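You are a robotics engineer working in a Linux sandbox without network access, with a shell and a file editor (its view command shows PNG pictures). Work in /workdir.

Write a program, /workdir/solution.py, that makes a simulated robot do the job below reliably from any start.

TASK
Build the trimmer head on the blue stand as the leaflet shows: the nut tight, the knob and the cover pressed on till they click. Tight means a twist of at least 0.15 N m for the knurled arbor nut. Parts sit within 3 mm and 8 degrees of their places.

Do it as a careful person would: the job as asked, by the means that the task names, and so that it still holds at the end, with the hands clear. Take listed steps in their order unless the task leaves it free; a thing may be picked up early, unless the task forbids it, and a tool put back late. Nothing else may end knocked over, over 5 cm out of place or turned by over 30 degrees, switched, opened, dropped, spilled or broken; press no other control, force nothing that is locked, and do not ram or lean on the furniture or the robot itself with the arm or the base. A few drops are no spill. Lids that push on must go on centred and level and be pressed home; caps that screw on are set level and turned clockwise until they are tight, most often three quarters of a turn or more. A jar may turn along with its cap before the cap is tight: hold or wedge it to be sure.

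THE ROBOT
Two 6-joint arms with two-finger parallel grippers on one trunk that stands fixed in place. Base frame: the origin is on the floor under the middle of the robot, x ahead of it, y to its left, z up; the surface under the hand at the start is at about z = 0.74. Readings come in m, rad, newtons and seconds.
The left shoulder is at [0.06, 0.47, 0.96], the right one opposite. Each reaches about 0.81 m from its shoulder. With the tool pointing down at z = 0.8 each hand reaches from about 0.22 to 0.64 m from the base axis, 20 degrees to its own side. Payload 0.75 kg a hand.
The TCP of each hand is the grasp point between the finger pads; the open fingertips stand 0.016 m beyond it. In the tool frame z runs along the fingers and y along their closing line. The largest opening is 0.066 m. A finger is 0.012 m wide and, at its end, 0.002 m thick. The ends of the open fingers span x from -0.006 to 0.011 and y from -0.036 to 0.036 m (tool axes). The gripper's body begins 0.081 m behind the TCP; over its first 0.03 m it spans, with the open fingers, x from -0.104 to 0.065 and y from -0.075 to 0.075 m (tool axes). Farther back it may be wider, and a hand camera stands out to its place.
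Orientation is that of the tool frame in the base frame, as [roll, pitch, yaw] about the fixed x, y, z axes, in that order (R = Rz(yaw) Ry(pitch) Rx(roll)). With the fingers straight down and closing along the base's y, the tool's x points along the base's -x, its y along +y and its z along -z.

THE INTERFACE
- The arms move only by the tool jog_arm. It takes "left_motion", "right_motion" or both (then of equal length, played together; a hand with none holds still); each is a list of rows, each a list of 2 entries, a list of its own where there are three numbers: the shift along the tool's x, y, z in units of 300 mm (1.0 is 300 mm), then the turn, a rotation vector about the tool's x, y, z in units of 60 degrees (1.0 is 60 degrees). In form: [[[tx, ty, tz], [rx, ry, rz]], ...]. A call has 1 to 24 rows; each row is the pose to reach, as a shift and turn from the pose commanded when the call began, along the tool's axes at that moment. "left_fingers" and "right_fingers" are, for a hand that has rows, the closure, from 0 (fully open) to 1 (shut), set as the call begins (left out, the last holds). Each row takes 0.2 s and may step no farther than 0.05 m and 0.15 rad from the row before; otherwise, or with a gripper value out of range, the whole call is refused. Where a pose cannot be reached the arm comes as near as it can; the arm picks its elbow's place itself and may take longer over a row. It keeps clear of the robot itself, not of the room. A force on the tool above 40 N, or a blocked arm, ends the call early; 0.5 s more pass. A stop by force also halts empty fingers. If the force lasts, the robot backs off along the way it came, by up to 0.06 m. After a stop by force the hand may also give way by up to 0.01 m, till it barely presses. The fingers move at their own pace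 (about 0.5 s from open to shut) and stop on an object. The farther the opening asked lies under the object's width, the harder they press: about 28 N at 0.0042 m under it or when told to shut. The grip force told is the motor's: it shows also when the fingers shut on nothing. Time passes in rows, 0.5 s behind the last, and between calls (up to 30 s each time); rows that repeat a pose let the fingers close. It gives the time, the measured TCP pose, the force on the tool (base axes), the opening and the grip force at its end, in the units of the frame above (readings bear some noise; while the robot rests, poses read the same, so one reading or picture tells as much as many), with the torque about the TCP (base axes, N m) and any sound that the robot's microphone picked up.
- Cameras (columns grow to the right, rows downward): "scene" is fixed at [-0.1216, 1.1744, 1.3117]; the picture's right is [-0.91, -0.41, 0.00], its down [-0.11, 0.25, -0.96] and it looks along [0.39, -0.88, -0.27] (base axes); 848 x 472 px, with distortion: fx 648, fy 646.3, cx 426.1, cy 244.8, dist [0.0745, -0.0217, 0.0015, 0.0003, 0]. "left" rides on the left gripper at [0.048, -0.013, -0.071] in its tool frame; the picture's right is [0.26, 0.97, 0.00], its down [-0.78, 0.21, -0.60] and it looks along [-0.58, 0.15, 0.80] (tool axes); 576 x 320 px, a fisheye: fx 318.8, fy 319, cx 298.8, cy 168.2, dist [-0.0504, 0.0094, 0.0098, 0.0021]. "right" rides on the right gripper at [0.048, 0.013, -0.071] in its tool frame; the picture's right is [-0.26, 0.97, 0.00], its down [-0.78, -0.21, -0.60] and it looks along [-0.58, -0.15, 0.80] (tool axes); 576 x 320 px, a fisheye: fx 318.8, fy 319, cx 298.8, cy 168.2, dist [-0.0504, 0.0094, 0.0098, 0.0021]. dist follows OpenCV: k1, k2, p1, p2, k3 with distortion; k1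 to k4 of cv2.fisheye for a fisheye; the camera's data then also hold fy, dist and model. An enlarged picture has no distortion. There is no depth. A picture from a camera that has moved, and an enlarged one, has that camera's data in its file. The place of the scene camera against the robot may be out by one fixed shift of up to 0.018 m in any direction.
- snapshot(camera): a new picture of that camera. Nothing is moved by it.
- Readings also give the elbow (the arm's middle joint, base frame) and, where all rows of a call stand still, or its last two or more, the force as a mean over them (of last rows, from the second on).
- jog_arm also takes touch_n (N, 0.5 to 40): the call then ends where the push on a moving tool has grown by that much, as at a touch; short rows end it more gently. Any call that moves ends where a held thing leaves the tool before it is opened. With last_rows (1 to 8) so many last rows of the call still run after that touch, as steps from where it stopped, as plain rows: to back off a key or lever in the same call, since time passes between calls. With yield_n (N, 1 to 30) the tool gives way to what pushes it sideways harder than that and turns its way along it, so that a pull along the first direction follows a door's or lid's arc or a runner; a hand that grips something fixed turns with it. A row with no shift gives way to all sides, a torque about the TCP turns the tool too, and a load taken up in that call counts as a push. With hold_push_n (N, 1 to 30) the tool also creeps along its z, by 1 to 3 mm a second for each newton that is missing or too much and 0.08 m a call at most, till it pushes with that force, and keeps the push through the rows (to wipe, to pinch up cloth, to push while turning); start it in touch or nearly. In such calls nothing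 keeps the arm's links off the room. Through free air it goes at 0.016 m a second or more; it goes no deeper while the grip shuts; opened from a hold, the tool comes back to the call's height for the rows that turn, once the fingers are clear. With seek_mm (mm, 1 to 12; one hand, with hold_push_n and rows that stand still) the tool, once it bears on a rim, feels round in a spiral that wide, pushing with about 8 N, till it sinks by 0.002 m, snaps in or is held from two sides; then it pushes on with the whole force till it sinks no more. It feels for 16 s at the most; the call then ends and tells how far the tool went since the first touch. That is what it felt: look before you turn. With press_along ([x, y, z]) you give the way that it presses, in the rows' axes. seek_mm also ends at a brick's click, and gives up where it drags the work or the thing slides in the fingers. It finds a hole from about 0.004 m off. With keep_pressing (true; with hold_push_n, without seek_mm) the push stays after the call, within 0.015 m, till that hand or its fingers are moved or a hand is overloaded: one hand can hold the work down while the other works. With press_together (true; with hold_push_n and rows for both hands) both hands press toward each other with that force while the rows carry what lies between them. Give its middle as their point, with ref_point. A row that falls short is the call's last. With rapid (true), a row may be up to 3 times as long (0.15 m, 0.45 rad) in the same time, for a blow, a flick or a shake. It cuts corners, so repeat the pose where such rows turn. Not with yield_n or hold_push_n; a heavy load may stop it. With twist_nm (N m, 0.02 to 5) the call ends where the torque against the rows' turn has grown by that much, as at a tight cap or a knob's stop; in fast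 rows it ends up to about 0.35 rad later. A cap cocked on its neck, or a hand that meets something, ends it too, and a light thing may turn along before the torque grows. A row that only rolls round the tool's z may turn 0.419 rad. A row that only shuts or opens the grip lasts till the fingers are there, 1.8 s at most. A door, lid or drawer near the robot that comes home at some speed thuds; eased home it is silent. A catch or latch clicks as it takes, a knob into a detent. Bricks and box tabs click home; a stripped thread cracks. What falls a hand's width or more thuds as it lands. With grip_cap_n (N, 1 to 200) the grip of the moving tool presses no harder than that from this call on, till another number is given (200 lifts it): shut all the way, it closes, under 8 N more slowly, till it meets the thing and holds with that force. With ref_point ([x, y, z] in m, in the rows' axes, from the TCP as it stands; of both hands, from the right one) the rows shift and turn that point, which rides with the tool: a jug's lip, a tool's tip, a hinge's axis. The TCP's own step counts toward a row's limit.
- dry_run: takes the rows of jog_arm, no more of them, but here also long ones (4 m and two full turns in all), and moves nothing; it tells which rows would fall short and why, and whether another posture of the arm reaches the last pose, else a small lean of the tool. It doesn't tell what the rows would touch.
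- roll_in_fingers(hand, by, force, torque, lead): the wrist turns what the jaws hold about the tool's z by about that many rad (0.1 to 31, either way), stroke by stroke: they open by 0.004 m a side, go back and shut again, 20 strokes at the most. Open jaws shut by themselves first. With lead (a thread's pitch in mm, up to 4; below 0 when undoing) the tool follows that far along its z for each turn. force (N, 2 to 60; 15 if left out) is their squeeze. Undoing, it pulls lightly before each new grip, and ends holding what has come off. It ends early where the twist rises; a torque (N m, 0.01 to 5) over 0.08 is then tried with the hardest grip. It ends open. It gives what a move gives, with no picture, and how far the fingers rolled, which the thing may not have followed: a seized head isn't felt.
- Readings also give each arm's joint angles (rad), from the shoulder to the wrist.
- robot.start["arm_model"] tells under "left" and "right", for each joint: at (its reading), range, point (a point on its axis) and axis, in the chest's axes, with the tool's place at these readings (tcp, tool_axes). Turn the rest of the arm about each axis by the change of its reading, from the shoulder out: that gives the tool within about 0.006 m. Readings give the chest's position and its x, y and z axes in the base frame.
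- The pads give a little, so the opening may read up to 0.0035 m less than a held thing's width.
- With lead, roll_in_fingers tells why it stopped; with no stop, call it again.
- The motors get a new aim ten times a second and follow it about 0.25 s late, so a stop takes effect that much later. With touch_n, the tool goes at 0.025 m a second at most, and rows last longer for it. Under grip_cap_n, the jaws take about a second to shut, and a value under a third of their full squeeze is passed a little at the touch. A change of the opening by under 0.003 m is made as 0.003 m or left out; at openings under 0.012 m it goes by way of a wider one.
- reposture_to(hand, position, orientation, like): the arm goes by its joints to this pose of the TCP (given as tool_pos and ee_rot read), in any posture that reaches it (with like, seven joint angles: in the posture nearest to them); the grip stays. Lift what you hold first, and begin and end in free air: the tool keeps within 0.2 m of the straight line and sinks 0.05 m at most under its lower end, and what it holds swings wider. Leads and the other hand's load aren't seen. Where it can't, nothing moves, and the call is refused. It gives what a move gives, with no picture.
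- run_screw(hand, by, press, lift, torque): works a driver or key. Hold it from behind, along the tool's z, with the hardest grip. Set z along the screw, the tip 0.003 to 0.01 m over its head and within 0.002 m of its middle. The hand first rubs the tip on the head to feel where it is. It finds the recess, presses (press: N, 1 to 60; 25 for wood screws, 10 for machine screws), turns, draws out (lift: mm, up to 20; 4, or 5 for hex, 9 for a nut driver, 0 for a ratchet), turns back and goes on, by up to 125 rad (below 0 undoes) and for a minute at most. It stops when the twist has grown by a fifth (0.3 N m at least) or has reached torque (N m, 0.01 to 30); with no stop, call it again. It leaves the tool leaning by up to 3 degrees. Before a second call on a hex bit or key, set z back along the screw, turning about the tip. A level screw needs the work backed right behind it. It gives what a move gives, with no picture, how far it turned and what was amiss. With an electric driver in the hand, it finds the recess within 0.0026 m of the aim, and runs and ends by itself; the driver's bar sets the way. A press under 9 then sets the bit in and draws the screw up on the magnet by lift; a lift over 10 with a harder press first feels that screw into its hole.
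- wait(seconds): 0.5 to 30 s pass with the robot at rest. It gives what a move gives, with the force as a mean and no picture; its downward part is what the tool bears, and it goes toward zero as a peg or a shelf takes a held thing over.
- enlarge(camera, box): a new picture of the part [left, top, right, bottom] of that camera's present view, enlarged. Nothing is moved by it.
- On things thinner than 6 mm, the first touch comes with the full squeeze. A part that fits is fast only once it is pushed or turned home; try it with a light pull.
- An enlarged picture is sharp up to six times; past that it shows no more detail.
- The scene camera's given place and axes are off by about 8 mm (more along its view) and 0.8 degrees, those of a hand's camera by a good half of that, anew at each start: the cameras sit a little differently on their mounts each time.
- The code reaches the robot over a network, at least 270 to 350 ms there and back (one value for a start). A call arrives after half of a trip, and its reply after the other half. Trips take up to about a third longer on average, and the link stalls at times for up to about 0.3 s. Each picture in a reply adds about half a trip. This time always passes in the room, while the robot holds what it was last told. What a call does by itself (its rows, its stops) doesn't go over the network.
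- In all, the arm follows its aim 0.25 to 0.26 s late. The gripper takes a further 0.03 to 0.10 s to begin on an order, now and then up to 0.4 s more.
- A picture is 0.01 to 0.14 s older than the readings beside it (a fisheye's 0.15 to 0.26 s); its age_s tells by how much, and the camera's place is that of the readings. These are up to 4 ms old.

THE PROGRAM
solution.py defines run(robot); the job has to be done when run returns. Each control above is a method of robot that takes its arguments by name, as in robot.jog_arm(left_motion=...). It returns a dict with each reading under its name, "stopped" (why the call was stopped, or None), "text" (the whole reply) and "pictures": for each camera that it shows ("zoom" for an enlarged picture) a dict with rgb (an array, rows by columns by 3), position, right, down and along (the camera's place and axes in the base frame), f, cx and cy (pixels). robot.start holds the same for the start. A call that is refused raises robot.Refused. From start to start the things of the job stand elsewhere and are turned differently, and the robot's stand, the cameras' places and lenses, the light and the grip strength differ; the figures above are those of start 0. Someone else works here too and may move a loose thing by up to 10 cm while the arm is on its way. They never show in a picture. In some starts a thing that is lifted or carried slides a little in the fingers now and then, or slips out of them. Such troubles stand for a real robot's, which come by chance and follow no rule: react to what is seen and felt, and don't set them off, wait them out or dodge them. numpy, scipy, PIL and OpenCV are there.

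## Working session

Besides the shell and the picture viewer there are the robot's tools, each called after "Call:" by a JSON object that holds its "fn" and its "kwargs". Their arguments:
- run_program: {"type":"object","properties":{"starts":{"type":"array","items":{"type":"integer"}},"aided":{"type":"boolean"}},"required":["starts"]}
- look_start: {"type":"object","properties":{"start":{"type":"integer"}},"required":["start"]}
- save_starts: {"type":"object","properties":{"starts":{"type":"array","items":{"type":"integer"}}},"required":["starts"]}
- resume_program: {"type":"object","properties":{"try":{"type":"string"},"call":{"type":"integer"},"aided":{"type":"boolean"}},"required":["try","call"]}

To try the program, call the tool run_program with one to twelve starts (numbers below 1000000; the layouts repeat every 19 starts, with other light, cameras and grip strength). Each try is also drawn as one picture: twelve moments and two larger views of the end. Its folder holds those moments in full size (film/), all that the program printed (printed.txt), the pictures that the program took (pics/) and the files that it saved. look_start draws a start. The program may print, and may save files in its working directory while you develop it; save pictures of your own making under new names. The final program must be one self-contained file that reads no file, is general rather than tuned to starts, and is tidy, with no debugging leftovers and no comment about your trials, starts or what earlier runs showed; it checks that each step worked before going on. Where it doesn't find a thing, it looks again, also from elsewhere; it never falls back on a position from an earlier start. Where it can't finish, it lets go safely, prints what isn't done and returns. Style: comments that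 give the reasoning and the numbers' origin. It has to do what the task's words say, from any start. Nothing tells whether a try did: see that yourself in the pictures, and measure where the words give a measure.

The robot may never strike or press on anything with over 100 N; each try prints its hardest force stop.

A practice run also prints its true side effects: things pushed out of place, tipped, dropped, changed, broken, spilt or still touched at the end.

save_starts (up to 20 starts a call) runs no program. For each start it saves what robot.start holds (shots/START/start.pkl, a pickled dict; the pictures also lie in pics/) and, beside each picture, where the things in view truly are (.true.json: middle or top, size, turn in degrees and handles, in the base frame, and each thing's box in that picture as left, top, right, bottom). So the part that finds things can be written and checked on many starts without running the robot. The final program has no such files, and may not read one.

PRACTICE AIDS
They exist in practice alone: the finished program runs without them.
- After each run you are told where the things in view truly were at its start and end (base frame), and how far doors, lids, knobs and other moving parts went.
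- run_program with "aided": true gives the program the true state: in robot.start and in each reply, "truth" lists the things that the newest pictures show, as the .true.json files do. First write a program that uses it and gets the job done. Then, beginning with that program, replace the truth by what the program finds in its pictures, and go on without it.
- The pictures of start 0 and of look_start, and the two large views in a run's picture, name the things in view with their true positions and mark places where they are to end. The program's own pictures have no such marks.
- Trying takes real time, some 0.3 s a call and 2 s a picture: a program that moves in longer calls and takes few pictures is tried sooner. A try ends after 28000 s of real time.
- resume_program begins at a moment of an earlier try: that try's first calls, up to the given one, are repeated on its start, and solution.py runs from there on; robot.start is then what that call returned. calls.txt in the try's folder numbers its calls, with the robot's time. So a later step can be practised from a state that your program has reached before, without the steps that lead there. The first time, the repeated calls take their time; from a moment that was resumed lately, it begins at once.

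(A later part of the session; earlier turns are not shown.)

```bash
cd /workdir && cat src/00_head.py src/30_arm.py
```

```text
"""Builds the trimmer head on the blue stand.

The leaflet's order: housing on the stand's key, washer, nut, two eyelets, spring,
spool, knob, cover.

The arms read their pose several degrees wrong and their joints stick, while the fits
have about a millimetre of play. So each part has an edge model that is fitted to
enlarged pictures of the hand cameras, and each grasp and each fit is steered by where
part, fingers and seat lie to one another in such pictures.

Poses are 4 x 4 matrices in metres and radians; the part models are in millimetres.
"""
from collections import namedtuple
from contextlib import suppress
from functools import cached_property
from itertools import product

import cv2
import numpy as np
from scipy.optimize import least_squares
from scipy.spatial.transform import Rotation

MM = 1e-3
DEG = np.pi / 180
UP = np.array([0.0, 0.0, 1.0])
TABLE = 0.74


class Trouble(Exception):
    """A step did not work out; the text says what was seen or felt."""


# ----------------------------------------------------------------------------- poses

def rot(v):
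    """Rotation matrix of a rotation vector."""
    return cv2.Rodrigues(np.asarray(v, float))[0]


def rotvec(R):
    return Rotation.from_matrix(R).as_rotvec()


def pose(R=None, p=(0, 0, 0)):
    T = np.eye(4)
    T[:3, 3] = p
    if R is not None:
        T[:3, :3] = R
    return T


def inv(T):
    return pose(T[:3, :3].T, -T[:3, :3].T @ T[:3, 3])


def apply(T, points):
    return np.asarray(points) @ T[:3, :3].T + T[:3, 3]


def shift(x=0.0, y=0.0, z=0.0):
    return pose(None, (x, y, z))


def spin(angle):
    return pose(rot(UP * angle))


def raised(T, height):
    return shift(z=height) @ T


def norm(v):
    return float(np.linalg.norm(v))


def unit(v):
    return np.asarray(v, float) / max(norm(v), 1e-12)


def wrap(angle, period=2 * np.pi):
    return (angle + period / 2) % period - period / 2


def between(a, b):
    """The angle between two directions."""
    return float(np.arccos(np.clip(unit(a) @ unit(b), -1, 1)))


def swing(a, b):
    """The least rotation that takes direction a to direction b."""
    return rot(unit(np.cross(a, b)) * between(a, b))


def heading(v):
    return float(np.arctan2(v[1], v[0]))


def flat(angle):
    return np.array([np.cos(angle), np.sin(angle), 0.0])


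def nudged(T, d):
    """T shifted by d[:3] and turned about its own origin by d[3:], both in outer axes."""
    return pose(rot(d[3:]) @ T[:3, :3], T[:3, 3] + d[:3])


def gap(A, B):
    """The d for which nudged(A, d) is B."""
    return np.r_[B[:3, 3] - A[:3, 3], rotvec(B[:3, :3] @ A[:3, :3].T)]


# ------------------------------------------------------------------------------ arms

# From each joint to the next one with the arm straight up, as the robot's arm model has it.
LINKS = np.array([[0, 0, 0], [0.05955, 0, 0.3], [0, 0, 0.3], [0, 0, 0], [0, 0, 0.19975], [0, 0, 0]])
JOINTS = [0, 1, 3, 4, 5, 6]     # the third of the seven readings is a dummy
STIFFNESS = np.array([66, 185, 290, 70, 250, 20])   # N m / rad: force readings against aim less angle
# Where the hand cameras are said to sit on their tools (the mean of their given poses).
MOUNTS = {"left": pose(rot([-0.5438, -0.4190, 1.2641]), [0.0492, -0.0123, -0.0714]),
          "right": pose(rot([-0.4477, -0.5827, 1.7595]), [0.0467, 0.0123, -0.0718])}
# The middle between the fingertips' ends, in the tool frame. All hand poses below are of this point.
TIP = shift(0.0027, 0.0, 0.0174)
WRIST_TO_TIP = LINKS[4, 2] + TIP[2, 3]
OPEN = 0.066
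# Upper arm and forearm add up to 0.606 m; the rest is room for the aim's lead.
STRETCH = 0.592
SQUINT = 0.47       # from the fingers' direction to that in which the camera sees their tips


def hand_down(facing, lean=0.0):
    """Fingers down, the camera looking toward heading facing, the tips leaning that way."""
    return rot(UP * facing) @ rot([0, -lean, 0]) @ np.diag([-1.0, 1.0, -1.0])


def lifted(poses, heights):
    poses = np.array(poses)
    poses[..., 2, 3] += heights
    return poses


class Arm:
    """One arm, steered by its joints.

    Each joint is a spring to its aim with dry friction: it stands still until the aim leads
    by some milliradians. The class keeps track of the aim and adds that lead to it."""

    def __init__(self, robot, side):
        self.robot, self.side = robot, side
        self.mirror = 1 if side == "right" else -1
        self.shoulder = np.array([0.06, -0.47 * self.mirror, 0.96])
        self.axes = np.array([[0, 0, self.mirror], [0, 1, 0]])[[0, 1, 1, 0, 1, 0]]
        self.limits = np.array(robot.start["arm_model"][side]["range"])[JOINTS]
        self.offsets = np.zeros(6)      # true joint angles less the read ones
        self.mount, self.fingertips = MOUNTS[side], TIP
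        self.lens = robot.start["pictures"][side]
        self.drift = np.zeros(6)        # how far the dead bands lie off their usual places
        self.load = self.grasp = None   # the part in the hand, and how it was taken
        self.hold = None                # its pose from the fingertips
        self.shut, self.clicks = False, 0
        self.read(robot.start)
        self.aim = self.q.copy()

    # --- kinematics

    def tool(self, q, point=(0, 0, 0)):
        """The tool's pose at these joint angles, and the Jacobian of a point of it."""
        T, axes, pivots = shift(*self.shoulder), [], []
        for axis, link, angle in zip(self.axes, LINKS, q):
            axes.append(T[:3, :3] @ axis)
            pivots.append(T[:3, 3])
            T = T @ pose(rot(axis * angle)) @ shift(*link)
        return T, np.vstack([np.cross(axes, apply(T, point) - pivots).T, np.array(axes).T])

    def tips(self, q=None):
        return self.tool((self.q if q is None else q) + self.offsets)[0] @ self.fingertips

    def eye(self, q=None):
        return self.tool((self.q if q is None else q) + self.offsets)[0] @ self.mount

    def jacobian(self, q, point=(0, 0, 0)):
        return self.tool(q + self.offsets, apply(self.fingertips, point))[1]

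    def solve(self, tools):
        """Joint angles for a stack of tool poses, and how far each puts the wrist from the shoulder."""
        wrist = tools[:, :3, 3] - LINKS[4, 2] * tools[:, :3, 2] - self.shoulder
        upper, fore, crank = norm(LINKS[1]), LINKS[2, 2], np.arctan2(LINKS[1, 0], LINKS[1, 2])
        stretch = np.linalg.norm(wrist, axis=1)
        bend = np.arccos(np.clip((stretch ** 2 - upper ** 2 - fore ** 2) / (2 * upper * fore), -1, 1))
        waist = np.arctan2(wrist[:, 1], wrist[:, 0])
        slope = np.arccos(wrist[:, 2] / stretch) - np.arctan2(fore * np.sin(bend), upper + fore * np.cos(bend))
        M = Rotation.from_euler("zy", np.c_[-waist, -slope - bend]).as_matrix() @ tools[:, :3, :3]
        return np.c_[self.mirror * waist, slope - crank, bend + crank,
                     self.mirror * np.arctan2(M[:, 1, 2], M[:, 0, 2]), np.arccos(np.clip(M[:, 2, 2], -1, 1)),
                     self.mirror * np.arctan2(M[:, 2, 1], -M[:, 2, 0])], stretch

    def postures(self, poses):
        """The joint readings that truly put the fingertips at these poses, the stretch, and
        which are possible. A straight wrist is singular, so it is kept bent."""
        q, stretch = self.solve(poses @ inv(self.fingertips))
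        q -= self.offsets
        bent = (q[:, 4] > 0.12) & (q[:, 2] > 0.4) & (stretch < STRETCH + 0.006)
        return q, stretch, bent & (self.leeway(q) > 0.008)

    def leeway(self, q):
        """How far each posture is from the nearest end of a joint's range."""
        return np.minimum(q - self.limits[:, 0], self.limits[:, 1] - q).min(1)

    def strain(self, poses):
        """What it costs to work at these poses: the arm's tremor grows toward full stretch,
        the wrist steers badly when it is nearly straight or rolled far, and correcting the
        pose by a centimetre may take 0.07 rad of a joint."""
        q, stretch, possible = self.postures(poses)
        possible &= (stretch < STRETCH) & (q[:, 4] > 0.3) & (np.abs(q[:, 3]) < 1.9) & (np.abs(q[:, 5]) < 2.9)
        excess = [(stretch - 0.54) / 0.04, (0.6 - q[:, 4]) / 0.3, (0.07 - self.leeway(q)) / 0.015]
        cost = (np.maximum(excess, 0) ** 2).sum(0) + 0.1 * q[:, 3] ** 2 + 0.04 * q[:, 5] ** 2
        return np.where(possible, cost, np.inf)

    def need(self, T):
        q, _, possible = self.postures(T[None])
        if not possible[0]:
            raise Trouble(f"the {self.side} arm does not reach {np.round(T[:3, 3], 3)}")
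        return q[0]

    def distance(self, points):
        return np.linalg.norm((points - self.shoulder)[..., :2], axis=-1)

    def bearing(self, point):
        return heading(point - self.shoulder)

    def drawn_in(self, T, stretch=STRETCH):
        """T moved level toward the shoulder, as far as is needed to be within reach."""
        wrist = apply(T @ inv(self.fingertips), -LINKS[4]) - self.shoulder
        excess = norm(wrist[:2]) - np.sqrt(stretch ** 2 - wrist[2] ** 2)
        return shift(*-max(excess, 0) * flat(heading(wrist))) @ T

    def steered(self, q, point, goal):
        """q with the wrist turned so that a point of the hand is plumb over goal. Shoulder and
        elbow jump by millimetres when they are reversed, the wrist does not."""
        q = q.copy()
        for _ in range(2):
            miss = (goal - apply(self.tips(q), point))[:2]
            q[3:5] += np.linalg.solve(self.jacobian(q, point)[:2, 3:5], miss)
        return q

    # --- readings and commands

    def read(self, reply):
        name = self.side + "_"
        T = pose(Rotation.from_euler("xyz", reply[name + "ee_rot"]).as_matrix(), reply[name + "tool_pos"])
        # The tool's pose is read ten times finer than the joint angles are.
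        coarse, fine = np.array(reply[name + "joint angles"])[JOINTS], self.solve(T[None])[0][0]
        self.q = fine if np.abs(fine - coarse).max() < 0.03 else coarse
        self.force = np.array(reply[name + "contact_force"])
        self.width = reply[name + "gripper_width"]
        self.listen(reply)

    def listen(self, reply):
        heard = [line for line in reply["text"].splitlines() if line.startswith("heard")]
        self.clicks += any("snap" in line or "click" in line for line in heard)
        return reply

    def dead_band(self, q):
        """The middle and the half width of the leads at which the joints stand still. The
        shoulder's grow with the weight's lever. (Measured as aim less reading, in free air.)"""
        lever = 0.306 * np.sin(q[1]) + 0.3 * np.sin(q[1] + q[2])
        return (self.drift + [0, -0.038 * lever, -0.008, 0, 0, 0],
                np.array([0.006, 0.028 * lever, 0.007, 0.003, 0.0025, 0.006]))

    def lead_for(self, force):
        """The lead with which the joints make the fingertips press with this force. A lead
        straight down would also shove sideways as hard, since the joints differ in stiffness."""
        return self.jacobian(self.q)[:3].T @ force / STIFFNESS

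    def anchor(self, q):
        """Brings the arm to rest at q by an absolute command, which makes the aim known."""
        aim = q + self.dead_band(q)[0]
        T = self.tool(aim)[0]
        self.read(self.robot.reposture_to(
            hand=self.side, position=list(T[:3, 3]), like=list(np.insert(aim, 2, 0)),
            orientation=list(Rotation.from_matrix(T[:3, :3]).as_euler("xyz"))))
        self.aim = aim

    def play(self, aims, **options):
        """Sends joint aims, one a row. Tells whether they ran to their end without the asked stop."""
        for first in range(0, len(aims), 24):
            base, rows = inv(self.tool(self.aim)[0]), []
            for aim in aims[first:first + 24]:
                D = base @ self.tool(aim)[0]
                rows.append([list(D[:3, 3] / 0.3), list(rotvec(D[:3, :3]) / (np.pi / 3))])
            reply = self.robot.jog_arm(**{self.side + "_motion": rows}, **options)
            self.read(reply)
            self.aim = np.array(aim)
            if reply["stopped"]:    # the aim is then a pose that the arm passed on its way
                self.aim = self.q
                with suppress(self.robot.Refused):
                    self.anchor(self.q)
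            if self.load and (self.width < 1.5 * MM or "left the tool" in (reply["stopped"] or "")):
                part, self.load = self.load, None
                part.lose(self.tips() @ self.hold)
                raise Trouble(f"the {part.shape.name} slipped out of the fingers")
            if reply["stopped"]:
                if "twist_nm" in options and "torque grew" in reply["stopped"]:
                    return False
                raise Trouble(reply["stopped"])
        return True

    def rows_to(self, start, end, stride=0.04):
        """Joint angles from start to end, in steps that a row may take."""
        rates = np.array([self.tool(start + share * (end - start))[1] @ (end - start) for share in (0, 0.5, 1)])
        n = int(np.linalg.norm(rates.reshape(3, 2, 3) / [[stride], [0.125]], axis=2).max()) + 1
        return [start + (end - start) * k / n for k in range(1, n + 1)]

    def follow(self, poses, stride):
        """Takes the fingertips through these poses in straight lines, each joint with its lead."""
        end, line = self.need(poses[-1]), []
        for a, b in zip([self.tips()] + poses, poses):
            way = gap(a, b)
            n = int(max(norm(way[:3]) / stride, norm(way[3:]) / 0.13)) + 1
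            line += [self.drawn_in(nudged(a, way * k / n)) for k in range(1, n + 1)]
        path, _, possible = self.postures(np.array(line))
        start, aims, before, way = self.q, [self.aim], self.q, np.zeros(6)
        for q in [*path[:-1][possible[:-1]], end]:
            way = np.where(np.abs(q - before) > 1e-5, np.sign(q - before), way)
            middle, half = self.dead_band(q)
            aims += self.rows_to(aims[-1], q + middle + way * half)
            before = q
        self.play(aims[1:])
        # A joint that slid ends at its dead band's edge; this keeps track of where the band lies.
        lead = self.aim - self.q - middle
        expected = np.where((self.q - start) * way > 0.002, way * half, np.clip(lead, -half, half))
        self.drift += np.clip(lead - expected, -0.008, 0.008) * [0.5, 0.5, 0.5, 0.2, 0.25, 0.3]

    def line_to(self, T):
        self.follow([T], 0.008)

    def rise(self, height):
        self.line_to(self.drawn_in(raised(self.tips(), height)))

    def headroom(self, poses, terrain):
        """How far the hand and its load have to be raised at these poses to pass over everything."""
        points = np.vstack([Fingers(self.width).skin, HAND_BODY])
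        if self.load:
            points = np.vstack([points, apply(self.hold, self.load.shape.skin[::7])])
        return np.maximum(0.018 - terrain.room(poses, points, 15), 0)

    def travel(self, T, terrain):
        """Up as far as the things on the way make it necessary, across, and down to T."""
        if self.shut and not self.load:     # a step was broken off, perhaps with the fingers on the stand
            self.grip(self.width + 0.01)
        start, end = [self.need(self.drawn_in(raised(at, 0.015))) for at in (self.tips(), T)]
        poses = np.array([self.tips(q) for q in [start] + self.rows_to(start, end, 0.025)])
        z = poses[:, 2, 3] + self.headroom(poses, terrain)
        z = np.minimum(np.maximum.accumulate(z), np.maximum.accumulate(z[::-1])[::-1])
        z = np.max([z, np.r_[z[1:], 0], np.r_[0, z[:-1]]], 0)
        across = [self.drawn_in(at) for at in lifted(poses, z - poses[:, 2, 3])]
        self.follow(across + [raised(T, 0.01), T], 0.03)

    def parked(self):
        return pose(hand_down(0), self.shoulder + [0.25, 0, 0.07])

    def start_up(self):
        self.anchor(self.need(self.parked()))
        self.grip(OPEN)

    def grip(self, opening):
        """Sets the fingers' opening, 0 to grip; the arm rests in the middle of its dead bands."""
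        self.shut = opening == 0
        if self.shut or abs(min(opening, OPEN) - self.width) > 1.5 * MM:
            rest = self.rows_to(self.aim, self.q + self.dead_band(self.q)[0])
            closure = float(np.clip(1 - opening / OPEN, 0, 1))
            self.play(rest + rest[-1:] * 3, **{self.side + "_fingers": closure})

    # --- moves in touch

    def sink(self, T, point, depth, sway, turns):
        """One step down, a point of the hand kept plumb over where T has it. The wrist circles
        meanwhile: at rest the friction is so high that no chamfer would guide the part."""
        q = self.need(self.drawn_in(raised(self.tips(), -depth), STRETCH + 0.005))
        q[0] = self.q[0]
        q[5] += gap(self.tips(q), T)[3:] @ self.jacobian(q)[3:, 5]
        q = self.steered(q, point, apply(T, point))
        middle, half = self.dead_band(q)
        end = q + middle + half * np.clip((q - self.q) / 0.002, -1, 1) * [0, 0.7, 0.7, 0, 0, 1]
        n, aims = 6 * turns + 2, []
        for k in range(1, n + 1):
            swerve = sway / WRIST_TO_TIP * min(1, 1.3 * np.sin(np.pi * k / n)) * flat(k * np.pi / 3)
            aims.append(self.aim + (end - self.aim) * min(1, k / 4) + np.r_[0, 0, 0, swerve])
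        self.play(aims)

    def lower(self, T, point=(0, 0, 0), floor=0.0, patience=0, entry=0.0):
        """Lowers the hand toward T till it is floor above it or bears on something, and gives
        its height over T. A step of 2.8 mm that is held up pushes with about 4 N, too little
        to turn a part in the pads. With patience, it then feels round in wider circles."""
        def off():
            return apply(self.tips(), point) - apply(T, point)

        lag = np.zeros(3)       # by how much the steps tend to miss
        stalls, extra, sway, feeling = 0, 0.0, 1.2 * MM, False
        for _ in range(2):
            if off()[2] > entry and norm(off()[:2]) > 2 * MM:
                self.sink(T, point, 0, sway, 1)
        for _ in range(50):
            height = off()[2]
            if height < floor + 0.8 * MM:
                break
            step = min(5 * MM if 9 * MM < height < entry - 6 * MM else 2.8 * MM, height - floor + 0.3 * MM)
            self.sink(shift(*-lag[:2]) @ T, point, step + lag[2] + extra, sway, 3 if feeling else 1)
            miss, engaged = off() - (height - step) * UP, patience > 0 and off()[2] < entry + 2 * MM
            slow = miss[2] > 0.7 * step
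            if slow:
                # Friction alone reads up to 3.5 N. Under that, a joint may merely have stuck.
                bears = self.force[2] > 3.7 or extra > 2 * MM
                stalls, extra = stalls + bears, extra + 1.5 * MM * (not bears)
                if stalls > patience or (engaged and off()[2] < 1.8 * MM):
                    break
            else:
                stalls, extra = 0, 0.0
                lag = np.clip(lag + 0.35 * miss * (not engaged), [-3 * MM, -3 * MM, -MM], 3 * MM)
            feeling = slow and engaged
            sway = min(sway + MM, 4 * MM) if feeling else min(sway, 2.2 * MM)
        return off()[2]

    def press(self):
        """Presses down ever harder, up to just under the robot's stop at 40 N, till it clicks."""
        aside = np.zeros(3)
        for newtons in 9, 15, 21, 26, 30, 33, 35:
            aim = self.q + self.dead_band(self.q)[0] + self.lead_for(aside - newtons * UP)
            self.play(self.rows_to(self.aim, aim, 0.004) + [aim])
            aside[:2] += 0.4 * self.force[:2]
            if self.clicks or norm(self.force) > 34:
                break
        self.play(self.rows_to(self.aim, self.q + self.dead_band(self.q)[0], 0.01))

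    def drag(self, way):
        """Moves the fingertips level by way against friction, and gives the way they came. Each
        step adds to the push what the last fell short, and to the leads what the hand strayed."""
        start, along, push, lead = self.tips(), unit(way), 4.0, np.zeros(6)
        done = wanted = 0.0
        with suppress(Trouble):
            for _ in range(int(norm(way) / 0.01) + 8):
                push = np.clip(push + np.clip(300 * (wanted - done), -1, 3), 0, 22)
                lead = 0.85 * lead + 0.5 * (self.need(shift(*along * done) @ start) - self.q)
                wanted = min(done + 0.012, norm(way))
                q = self.need(shift(*along * wanted) @ start)
                aim = q + self.dead_band(q)[0] + lead + self.lead_for(push * along)
                self.play(self.rows_to(self.aim, aim, 0.006))
                done, risen = np.array([along, UP]) @ (self.tips() - start)[:3, 3]
                # It also ends where the fingers ride up, or short of the robot's stop at 40 N.
                if done > norm(way) - 0.003 or risen > 6 * MM or norm(self.force) > 33:
                    break
        self.play(self.rows_to(self.aim, self.q + self.dead_band(self.q)[0], 0.01))
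        return (self.tips() - start)[:3, 3] * [1, 1, 0]

    def roll(self, angle, axis, depth=0.0, **options):
        """Rolls the hand to this angle (clockwise from above) and lowers it by the shoulder.
        The fingertips lie 3 mm off the last joint's axis, so the wrist keeps them over axis."""
        turn = self.mirror * angle - self.q[5]
        way = np.array([0, -depth / self.jacobian(self.q)[2, 1], 0, 0, 0, turn])
        middle, half = self.dead_band(self.q)
        lead = middle + half * np.sign(way)
        n = max(int(abs(turn) / 0.4) + 1, 4)
        aims = [self.steered(self.q + way * k / n, (0, 0, 0), axis) + lead for k in range(1, n + 1)]
        return self.play(aims + aims[-1:], rapid=True, **options)

    def stroke(self, point, angle, depth=0.0, **options):
        """Rolls the open fingers back round point, grips, turns clockwise by angle while going
        down by depth, and lets go. Gives how far they turned, and whether a twist stopped them."""
        high = self.tips()[2, 3] - point[2]
        self.roll(-angle / 2, point, high - np.sign(high) * MM if abs(high) > 2 * MM else 0)
        self.grip(0)
        if self.width < 0.015:
            raise Trouble("the fingers missed the nut")
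        start = self.q[5]
        resisted = not self.roll(angle / 2, point, depth, **options)
        self.grip(0.028)
        return abs(self.q[5] - start), resisted

    # --- the hand's camera

    def gaze(self, point, distance, turn=0.0, lean=0.0, off=SQUINT, lowest=TABLE + 0.13):
        """A hand pose whose camera sees point from about so far, off rad from the fingers'
        direction. Turn is from facing outward."""
        camera = apply(inv(self.fingertips), self.mount[:3, 3])
        ray = unit([-np.tan(off), camera[1] / camera[2], 1])
        bearing = self.bearing(point)
        for outward in np.arange(0, 0.55, 0.05):    # a far point is looked at aslant
            R = rot(np.cross(flat(bearing), UP) * outward) @ hand_down(bearing + turn, lean)
            high_enough = (lowest - point[2] + (R @ camera)[2]) / -(R @ ray)[2]
            T = pose(R, point - R @ (camera + ray * max(distance, high_enough)))
            if self.postures(T[None])[1][0] < 0.575:
                break
        return self.drawn_in(T, 0.58)

    def screens(self):
        """What the hand puts in its own camera's way."""
        held = [(self.load.shape, self.tips() @ self.hold)] if self.load else []
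        return [(Fingers(self.width), self.tips())] + held

    def glance(self):
        picture = self.listen(self.robot.snapshot(camera=self.side))["pictures"][self.side]
        return Glance(picture, self.eye(), self.screens())

    def look(self, point, radius):
        """An enlarged picture of what lies within radius of a point, as far as it is in view."""
        size = np.array(self.lens["rgb"].shape[1::-1])
        half = self.lens["f"] * np.arctan2(radius, norm(point - self.eye()[:3, 3]))
        half = int(np.clip(half, 48, size[1] // 2))     # under 48 px it gets no sharper
        x, y = np.clip(fisheye(self.lens, self.eye(), point), half, size - half).astype(int).tolist()
        reply = self.robot.enlarge(camera=self.side, box=[x - half, y - half, x + half, y + half])
        return View(self.listen(reply)["pictures"]["zoom"], self.eye())
```

```bash
cd /workdir && cat src/80_job.py src/50_terrain.py
```

```text
# --------------------------------------------------------------------------- the job

REACH = 0.572           # up to here from its shoulder, a hand can stand upright over the nut
NUT_HOME = 38 * MM      # the nut's height on the stand when it bears on the washer
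PITCH = 1.5 * MM
SNAPPING = KNOB, COVER
TIGHT = 0.15            # N m, from the task


class Job(Bench):
    """Each step tells whether its aim is reached; else it does the next thing toward it."""

    def __init__(self, robot):
        super().__init__(robot)
        self.home = None        # the stand's place, once it has been drawn from there
        self.mishaps = Trouble, robot.Refused

    def build(self):
        for arm in self.arms:
            arm.start_up()
        self.get_bearings()
        self.survey()
        for _ in range(len(LEAFLET) + 3):
            if not self.loose:
                return self.persist(self.push_stand_back)
            if self.loose[0].shape in (HOUSING, NUT):
                self.persist(self.draw_stand_near)
            self.persist(self.mount)
        raise Trouble("parts that were mounted keep coming off")

    def persist(self, step):
        """Repeats a step till its aim is reached; after a mishap it starts anew from what is seen."""
        troubles = 0
        for _ in range(18):
            try:
                self.find_missing()
                if step():
                    return
            except self.mishaps:
                troubles += 1
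                if troubles > 7:
                    raise
        raise Trouble("it does not come right")

    def give_up(self):
        """Puts down what a hand holds, on a free spot if there is one, and takes the hands away."""
        for _ in range(3):
            with suppress(*self.mishaps):
                if self.holder:
                    self.carry(self.holder.load, [])
                return self.park()

    # --- parts

    def seats(self, shape):
        how = HANDLING[shape]
        seat = self.head.T @ self.head.shape.place(how.on) @ shift(z=how.z * MM)
        seats = [seat]
        if shape is EYELET:
            filled = [T for member, T in self.members() if member is EYELET]
            seats = [slot for slot in (seat @ shift(SLOT), seat @ shift(-SLOT))
                     if all(norm((slot - T)[:3, 3]) > 0.02 for T in filled)]
        return seats if shape.round else seats + [seat @ spin(np.pi) for seat in seats]

    def seat_for(self, shape, T):
        return shape.nearest(min(self.seats(shape), key=lambda seat: norm((seat - T)[:3, 3])), T)

    def mount(self):
        """Brings the leaflet's next part to its seat, and sees that it is there."""
        part, shape = self.loose[0], self.loose[0].shape
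        for later in self.loose[1:]:
            if later not in self.lying() or norm((later.middle - self.head.middle)[:2]) < HOUSING.radius:
                self.carry(later, [])
                return False
        if not self.holder:
            if shape is HOUSING and not self.on_head(part.middle):
                self.inspect(self.head)     # the housing in the hand will hide the key
            self.inspect(part)
            seat = self.seat_for(shape, part.T)
            if shape is NUT:
                seat = raised(seat, NUT_HOME - HANDLING[NUT].z * MM)
            *aside, high = part.middle - shape.middle(seat)
            # The fits leave under 2 mm of play; the rest is for the error of seeing. What has
            # clicked or is tight gets the benefit of more doubt, since it must not be pulled at.
            leeway = 3 if part.fast else 1
            in_line = norm(aside) < 3.5 * MM * leeway and norm(gap(seat, part.T)[3:]) < 7 * DEG * leeway
            down = abs(high) < (6 * leeway if shape in SNAPPING else 2.8) * MM
            if in_line and down and (part.fast or shape not in (NUT, *SNAPPING)):
                self.loose.remove(part)
                sits = seat if shape in (WASHER, NUT) else part.T
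                self.head.shape = Head(self.head.shape.members + [(shape, inv(self.head.T) @ sits)])
                return True
            if in_line and down and shape in SNAPPING:
                arm = self.take(part, Plan(self.arms, shape, self.terrain(part), [seat]))
                self.snap_on(arm)
                return False
            if in_line and shape is NUT and high < 12 * MM:
                self.tighten(part, min(high, 9 * MM))
                return False
            if in_line and shape is SPOOL and high < 0:
                self.doubt(SPRING)      # without it the spool sits 5 mm lower
                return False
        self.carry(part, self.seats(shape))
        return False

    def doubt(self, shape):
        """Counts a part that was mounted as loose again, so that it is looked at anew."""
        part, head = Thing(shape), self.head.shape
        part.T = self.head.T @ head.place(shape)
        self.head.shape = Head([member for member in head.members if member[0] is not shape])
        self.loose.insert(0, part)

    def carry(self, part, seats, keep_free=()):
        """Takes the part one stage on its way: to a seat, or to a spot where it is gripped anew."""
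        plan = Plan(self.arms, part.shape, self.terrain(part, keep_free), seats)
        if not self.holder:
            part.failures *= self.on_head(part.middle)
            self.take(part, plan).rise(0.045)
        arm = self.holder
        self.see_held(arm)
        T, seating = plan.put(arm, may_seat=part.failures < 2)
        if seating:
            part.failures += 1
            self.insert(arm, T @ arm.hold)
        else:
            self.set_down(arm, T @ arm.hold)

    def take(self, part, plan):
        """Grips a part where it lies, and gives the arm."""
        arm, grasp, T = plan.pick(part.T, self.terrain(part), part.missed)
        shape, G, before = part.shape, inv(part.T) @ T, part.T
        self.see_before(arm, part, T, 0.045)
        now = shape.nearest(part.T, before)
        if norm(gap(before, now)[3:]) > 8 * DEG:
            raise Trouble(f"the {shape.name} lies otherwise than it seemed to")
        T = now @ G
        part.missed.append(T)
        arm.grip(grasp.opening)
        entry = apply(part.T, shape.skin)[:, 2].max() - T[2, 3] + 2 * MM
        self.move(arm, raised(T, entry + 7 * MM))
        # Where the tips are to graze the ground, they are let down till they feel it.
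        grazing = self.terrain(part).room(T[None], Fingers(grasp.opening).skin, 1)[0] < MM
        if arm.lower(T, floor=-(4 if grazing else 0.5) * MM, entry=entry) > 2.5 * MM:
            raise Trouble(f"the fingers met something on their way to the {shape.name}")
        arm.grip(0)
        # The pads give, so the opening may read up to 3.5 mm less than the part's width.
        if not max(grasp.width - 4 * MM, 1.5 * MM) < arm.width < grasp.width + 2 * MM:
            arm.grip(grasp.opening)
            raise Trouble(f"the fingers did not close on the {shape.name} as planned")
        arm.load, arm.grasp, arm.hold, arm.clicks = part, grasp, inv(arm.tips()) @ part.T, 0
        arm.hold[1, 3] = inv(G)[1, 3]       # the fingers centre it
        part.fast, part.missed = False, []
        return arm

    def let_go(self, arm, play):
        part, arm.load = arm.load, None
        part.T = arm.tips() @ arm.hold
        arm.grip(arm.grasp.width + play)
        arm.rise(0.025)

    def set_down(self, arm, place):
        shape = arm.load.shape
        self.move(arm, raised(place, 0.012) @ inv(arm.hold))
        self.see_held(arm)
        arm.lower(place @ inv(arm.hold), shape.middle(arm.hold), floor=-4 * MM)
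        self.let_go(arm, arm.grasp.opening - arm.grasp.width)

    def view_seat(self, arm, T):
        """Looks at the head from as near to T as the part in the hand leaves it in sight."""
        free = free_pixels(arm.lens, arm.eye(), arm.screens())
        skin = self.head.shape.skin
        points = apply(self.head.T, skin[::len(skin) // 300])
        poses = np.array([arm.drawn_in(shift(*aside * flat(k * np.pi / 6) + above * UP) @ T, 0.58)
                          for aside in (0, 0.03, 0.06, 0.09, 0.12) for k in range(12) for above in (0, 0.04)])
        poses = lifted(poses, arm.headroom(poses, self.terrain()))
        camera = inv(arm.tips()) @ arm.eye()
        seen = sampled(free, np.array([fisheye(arm.lens, at @ camera, points) for at in poses])).mean(1)
        away = np.linalg.norm((poses - T)[:, :3, 3], axis=1)
        self.hover(arm, poses[np.argmax(np.minimum(seen, 0.55) - 1.5 * away + arm.postures(poses)[2])])
        self.see(arm, self.head, 0.012)
        base = HANDLING[arm.load.shape].on
        if base is not STAND:
            self.see_member(arm, base)

    def insert(self, arm, place):
        part, shape = arm.load, arm.load.shape
        entry = HANDLING[shape].entry * MM
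        self.view_seat(arm, raised(place, entry + 0.02) @ inv(arm.hold))
        seat = self.seat_for(shape, place)
        for _ in range(2):
            hold = arm.hold
            self.move(arm, raised(seat, entry + 7 * MM) @ inv(hold))
            self.see_held(arm)
            if norm(gap(hold, arm.hold) / np.repeat([2 * MM, 1.5 * DEG], 3)) < 1:
                break
        T = seat @ inv(arm.hold)
        foot = apply(inv(T), shape.middle(seat) - UP * shape.height / 2)
        # Where the fingers would land before the part does, it is let go to slide home.
        room = self.terrain().room(T[None], Fingers(arm.grasp.width + RELEASE).skin, 1)[0]
        floor = max(1.5 * MM - room, -2 * MM)
        arm.clicks = 0
        height = arm.lower(T, foot, floor, 3, entry)
        for turn in 2, -2, 4, -4:
            if shape is HOUSING and 2 * MM < height < 7 * MM:       # it sits on top of the key
                height = arm.lower(seat @ spin(turn * DEG) @ inv(arm.hold), foot, floor, 1, entry)
        if height > max(floor + 2.2 * MM, HANDLING[shape].guided * MM):
            arm.rise(entry + 0.01 - height)
            raise Trouble(f"the {shape.name} stops {height / MM:.0f} mm above its seat")
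        if shape in SNAPPING:
            self.snap_on(arm)
        else:
            self.let_go(arm, RELEASE)
        part.T = seat

    def snap_on(self, arm):
        part = arm.load
        with suppress(Trouble):
            arm.press()
        part.fast = arm.clicks > 0
        if arm.load:
            self.let_go(arm, RELEASE)

    def tighten(self, nut, loose):
        """Runs the nut down by loose, till the twist rises, and then pulls it tight. Those last
        strokes are short, since fingers that slip for long roll off the nut."""
        arm = self.nearest_arm(self.head.middle)

        def on_nut():
            height = NUT_HOME + max(loose, 0) + 4 * MM
            return pose(hand_down(arm.bearing(self.head.middle)), self.head.T[:3, 3] + height * UP)

        self.hover(arm, raised(on_nut(), 0.07))
        self.see(arm, self.head, 0.008)
        arm.grip(0.032)
        self.move(arm, raised(on_nut(), 0.021))
        if arm.lower(on_nut(), entry=0.014) > 2.5 * MM:
            raise Trouble("the fingers met something on their way to the nut")
        stops = 0
        # The thread may take some turns late, so this goes on past the reckoned number of turns.
        while stops < 2 and loose > -4 * PITCH:
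            angle = 1.6 if stops else np.clip(2 * np.pi * loose / PITCH + 0.6, 2.8, 5.4)
            # Going down a little faster than the nut, the hand presses it into the thread.
            turned, resisted = arm.stroke(on_nut()[:3, 3], angle, 2 * MM * (loose > PITCH), twist_nm=TIGHT)
            loose, stops = loose - max(turned, 1) * PITCH / (2 * np.pi), (stops + 1) * resisted
        # After such a stop the hand swings back and loosens the nut, so the last stroke has none.
        arm.stroke(on_nut()[:3, 3], 1.2)
        nut.fast = stops == 2
        nut.T = pose(nut.T[:3, :3], self.head.T[:3, 3] + (NUT_HOME + max(loose, 0)) * UP)
        arm.rise(0.025)

    # --- the stand

    def draw_stand_near(self):
        """The nut can only be turned by an upright hand, so a far stand is drawn nearer first.
        It weighs more than a hand may lift, and slides on the table."""
        if not self.holder and min(arm.distance(self.head.middle) for arm in self.arms) < REACH:
            return True
        way, in_the_way = self.stand_way()
        if self.holder or in_the_way:
            part = self.holder.load if self.holder else in_the_way[0]
            if not self.holder:
                self.inspect(part)
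            self.carry(part, [], [(LANE, shift(*share * way) @ self.head.T) for share in (0, 0.5, 1)])
            return False
        self.inspect(self.head)
        grasps = grasps_of(STAND)
        if len(self.head.shape.members) > 1:    # the housing covers the hub, so by the stud
            grasps = [Grasp(raised(grasp.G, 21 * MM), 0.01, 0.024, 0) for grasp in grasps]
        starts = self.head.T @ TURNS
        poses = starts[:, None] @ np.array([grasp.G for grasp in grasps])
        # The pads creep off the hub when they are pulled edgewise, so pulling flat is preferred.
        cost = (handling_costs(self.arms, self.terrain(), starts, grasps)
                + handling_costs(self.arms, self.terrain(self.head), shift(*way) @ starts, grasps)
                - 2 * np.abs(poses[..., :3, 1] @ unit(way))[..., None])
        if np.isinf(cost.min()):
            raise Trouble("the stand is out of reach")
        start, index, side = np.unravel_index(cost.argmin(), cost.shape)
        arm, T = self.arms[side], poses[start, index]
        edgewise = np.cross(T[:3, 1], UP)
        self.shove(arm, shift(*-4 * MM * (edgewise @ unit(way)) * edgewise) @ T, grasps[index].opening, 0, way)
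        return False

    def stand_way(self):
        """The best shift that brings the stand within reach, and the parts that lie in its way."""
        here, terrain = self.head.T[:3, 3], self.terrain()
        ways = np.mgrid[-0.25:0:0.01, -0.2:0.2:0.01, 0:1].reshape(3, -1).T
        distances = np.array([arm.distance(here + ways) for arm in self.arms])
        near = distances.min(0) < REACH - 0.02
        ways, lengths = ways[near], np.linalg.norm(ways[near], axis=1)
        # Short, within the other arm's reach too, and not toward the table's edge.
        cost = (lengths + np.maximum(distances.max(0)[near] - 0.61, 0)
                + 4 * terrain.outside[terrain.cells(here + ways)])

        def gaps(shape, T):
            points = (apply(T, shape.skin[::13]) - here) * [1, 1, 0]
            ahead = points @ ways.T / lengths
            aside = (points ** 2).sum(1)[:, None] - ahead ** 2 + np.maximum(ahead - lengths, 0) ** 2
            return np.sqrt(np.where(ahead > 0, np.abs(aside), 1).min(0)) - STAND.radius

        for board in self.boards:
            cost += np.interp(gaps(*board), [0, 0.004, 0.015], [1, 0.05, 0])
        rooms = [gaps(part.shape, part.T) if part in self.lying() else 1 + 0 * cost for part in self.loose]
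        best = np.argmin(cost + np.interp(rooms, [0.0059, 0.006, 0.025], [0.08, 0.02, 0]).sum(0))
        return ways[best], [part for part, room in zip(self.loose, rooms) if room[best] < 0.006]

    def push_stand_back(self):
        """Returns the stand to its place, with the open fingers against its rim."""
        if self.home is None or norm(self.home - self.head.T[:3, 3]) < 0.025:
            return True
        self.inspect(self.head)
        back, terrain, options = self.home - self.head.T[:3, 3], self.terrain(), []
        for arm, turn, lean in product(self.arms, np.linspace(-0.8, 0.8, 9), (0.45, 0.32, 0.2, 0.1, 0)):
            along = flat(heading(back) + turn)
            # The open fingers touch the rim when their tips are 62 mm from the stand's axis.
            T = pose(hand_down(heading(along), lean), self.head.T[:3, 3] - 0.072 * along + 4.5 * MM * UP)
            way = (0.01 + back @ along) * along
            cost = arm.strain(np.array([T, shift(*way) @ T])).max() + terrain.cost(T[None], OPEN)[0]
            options.append((cost + 10 * abs(turn), arm, T, way))
        cost, arm, T, way = min(options, key=lambda option: option[0])
        if np.isinf(cost):
            raise Trouble("there is no room to push the stand back")
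        self.shove(arm, T, OPEN, OPEN, way)
        return False

    def shove(self, arm, T, opening, holding, way):
        """Sets the fingers on the stand at T, slides it, and looks how far it has come."""
        planned = self.head.T[:3, 3]
        self.see_before(arm, self.head, T, 0.07)
        before = self.head.T
        T = shift(*before[:3, 3] - planned) @ T
        if self.home is None:
            self.home = before[:3, 3]
        arm.grip(opening)
        self.move(arm, raised(T, 0.019))
        if arm.lower(T, entry=0.011) > 3.5 * MM:
            raise Trouble("the fingers met something on their way to the stand")
        arm.grip(holding)
        self.head.T = shift(*arm.drag(way)) @ before
        arm.grip(opening)
        if holding:
            arm.line_to(shift(*-6 * MM * unit(way)) @ arm.tips())
        arm.rise(0.03)
        self.inspect(self.head, 0.035)


def run(robot):
    job = Job(robot)
    try:
        job.build()
        job.park()
    except job.mishaps as trouble:
        left = ", ".join(part.shape.name for part in job.loose) or "the stand's return to its place"
        print(f"Not done: {left}. Last trouble: {trouble}")
        job.give_up()

# ------------------------------------------------------------------------ free space

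def hand_body():
    """Points on the gripper's body, its camera and the wrist, from the fingertips. The first
    two blocks are the body's given bounds."""
    blocks = [(-107, 62, 75, 98), (-107, 62, 75, 130), (30, 62, 30, 80), (-45, 45, 45, 217)]
    return MM * np.array([(x, y, -back) for far, near, side, back in blocks
                          for x in np.linspace(far, near, (near - far) // 20 + 2)
                          for y in np.linspace(-side, side, side // 10 + 2)])


HAND_BODY = hand_body()


class Terrain:
    """A map, in cells of 1 mm, of the heights that the hand has to stay above.

    The hand comes and goes plumb, so what is clear at the bottom is clear all the way."""

    CORNER, SIZE = np.array([0.0, -0.85]), (950, 1700)

    def __init__(self, things, outline):
        z = np.full(self.SIZE, TABLE, np.float32)
        for shape, T in things:
            points = apply(T, shape.skin)
            np.maximum.at(z, self.cells(points), points[:, 2].astype(np.float32))
        self.outline = outline
        # The leaflet (0.27 m high, leaning back by 20 degrees) and the baskets stand at least
        # 25 mm beyond the work's outline, never on the robot's side of it.
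        beyond = self.distances(np.vstack([outline, [(0, -0.7, 0), (0, 0.7, 0)]]))
        z = np.maximum(z, TABLE + np.clip((beyond - 0.025) / 0.35, 0, 0.27))
        z[:195] = np.maximum(z[:195], 0.84)     # the robot's own platform
        self.maps = {0: z}

    def heights(self, points, margin):
        """The greatest height within a margin (mm) of each point."""
        if margin not in self.maps:
            self.maps[margin] = cv2.dilate(self.maps[0], disc(margin))
        return self.maps[margin][self.cells(points)]

    def cells(self, points):
        cells = ((points[..., :2] - self.CORNER) / MM + 0.5).astype(np.int32)
        return tuple(np.clip(cells[..., k], 0, self.SIZE[k] - 1) for k in range(2))

    def distances(self, points):
        """A map of the distance to the points' convex hull."""
        outside = np.ones(self.SIZE, np.uint8)
        cv2.fillConvexPoly(outside, cv2.convexHull(np.column_stack(self.cells(points)[::-1])), 0)
        return cv2.distanceTransform(outside, cv2.DIST_L2, 5) * np.float32(MM)

    @cached_property
    def outside(self):
        """A map of the distance from the work's outline."""
        return self.distances(self.outline)

    def room(self, poses, points, margin):
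        """At each pose, the least height of these points of the hand over the map."""
        rooms = []
        for first in range(0, len(poses), 500):
            T = poses[first:first + 500]
            P = points @ T[:, :3, :3].transpose(0, 2, 1) + T[:, None, :3, 3]
            rooms.append((P[..., 2] - self.heights(P, margin)).min(1))
        return np.concatenate(rooms + [[]])

    def sunk(self, shape, T):
        """How far an error of seeing has put a part's underside below what it rests on."""
        points = apply(T, shape.skin)
        underside = points[points[:, 2] < points[:, 2].min() + 0.5 * MM]
        return np.clip(np.median(self.heights(underside, 0) - underside[:, 2]), 0, 5 * MM)

    def cost(self, poses, opening):
        """Infinite where the hand would touch something, 1 where a finger comes within 5 mm."""
        fingers = Fingers(opening).skin
        cost = np.where(self.room(poses, HAND_BODY, 5) < 2 * MM, np.inf, 0)
        for margin, worse in (5, 1), (1, np.inf):
            test = np.flatnonzero(cost == (worse > 1))
            cost[test[self.room(poses[test], fingers, margin) < 0]] = worse
        return cost

    def spots(self, radius, arms):
        """Level free places for a part, those that both arms reach best first."""
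        points = np.mgrid[0.24:0.8:0.01, -0.6:0.6:0.01, 0:1].reshape(3, -1).T
        # The table is sure to go on for 0.1 m round the work's outline.
        points = points[self.outside[self.cells(points)] < 0.05]
        round_it = np.array([share * (radius + 0.01) * flat(a) for share in np.linspace(0, 1, 6)
                             for a in np.arange(0, 2 * np.pi, 0.2)])
        heights = self.heights(points[:, None] + round_it, 5)
        points[:, 2] = heights[:, 0]
        points = points[(np.ptp(heights, axis=1) < MM) & (points[:, 2] < BOARD_TOP + MM)]
        spots = []
        for point in points[np.argsort(np.max([arm.distance(points) for arm in arms], 0))]:
            if all(norm(point - other) > 0.03 + 0.002 * len(spots) for other in spots):
                spots.append(point)
        return spots[:18]
```

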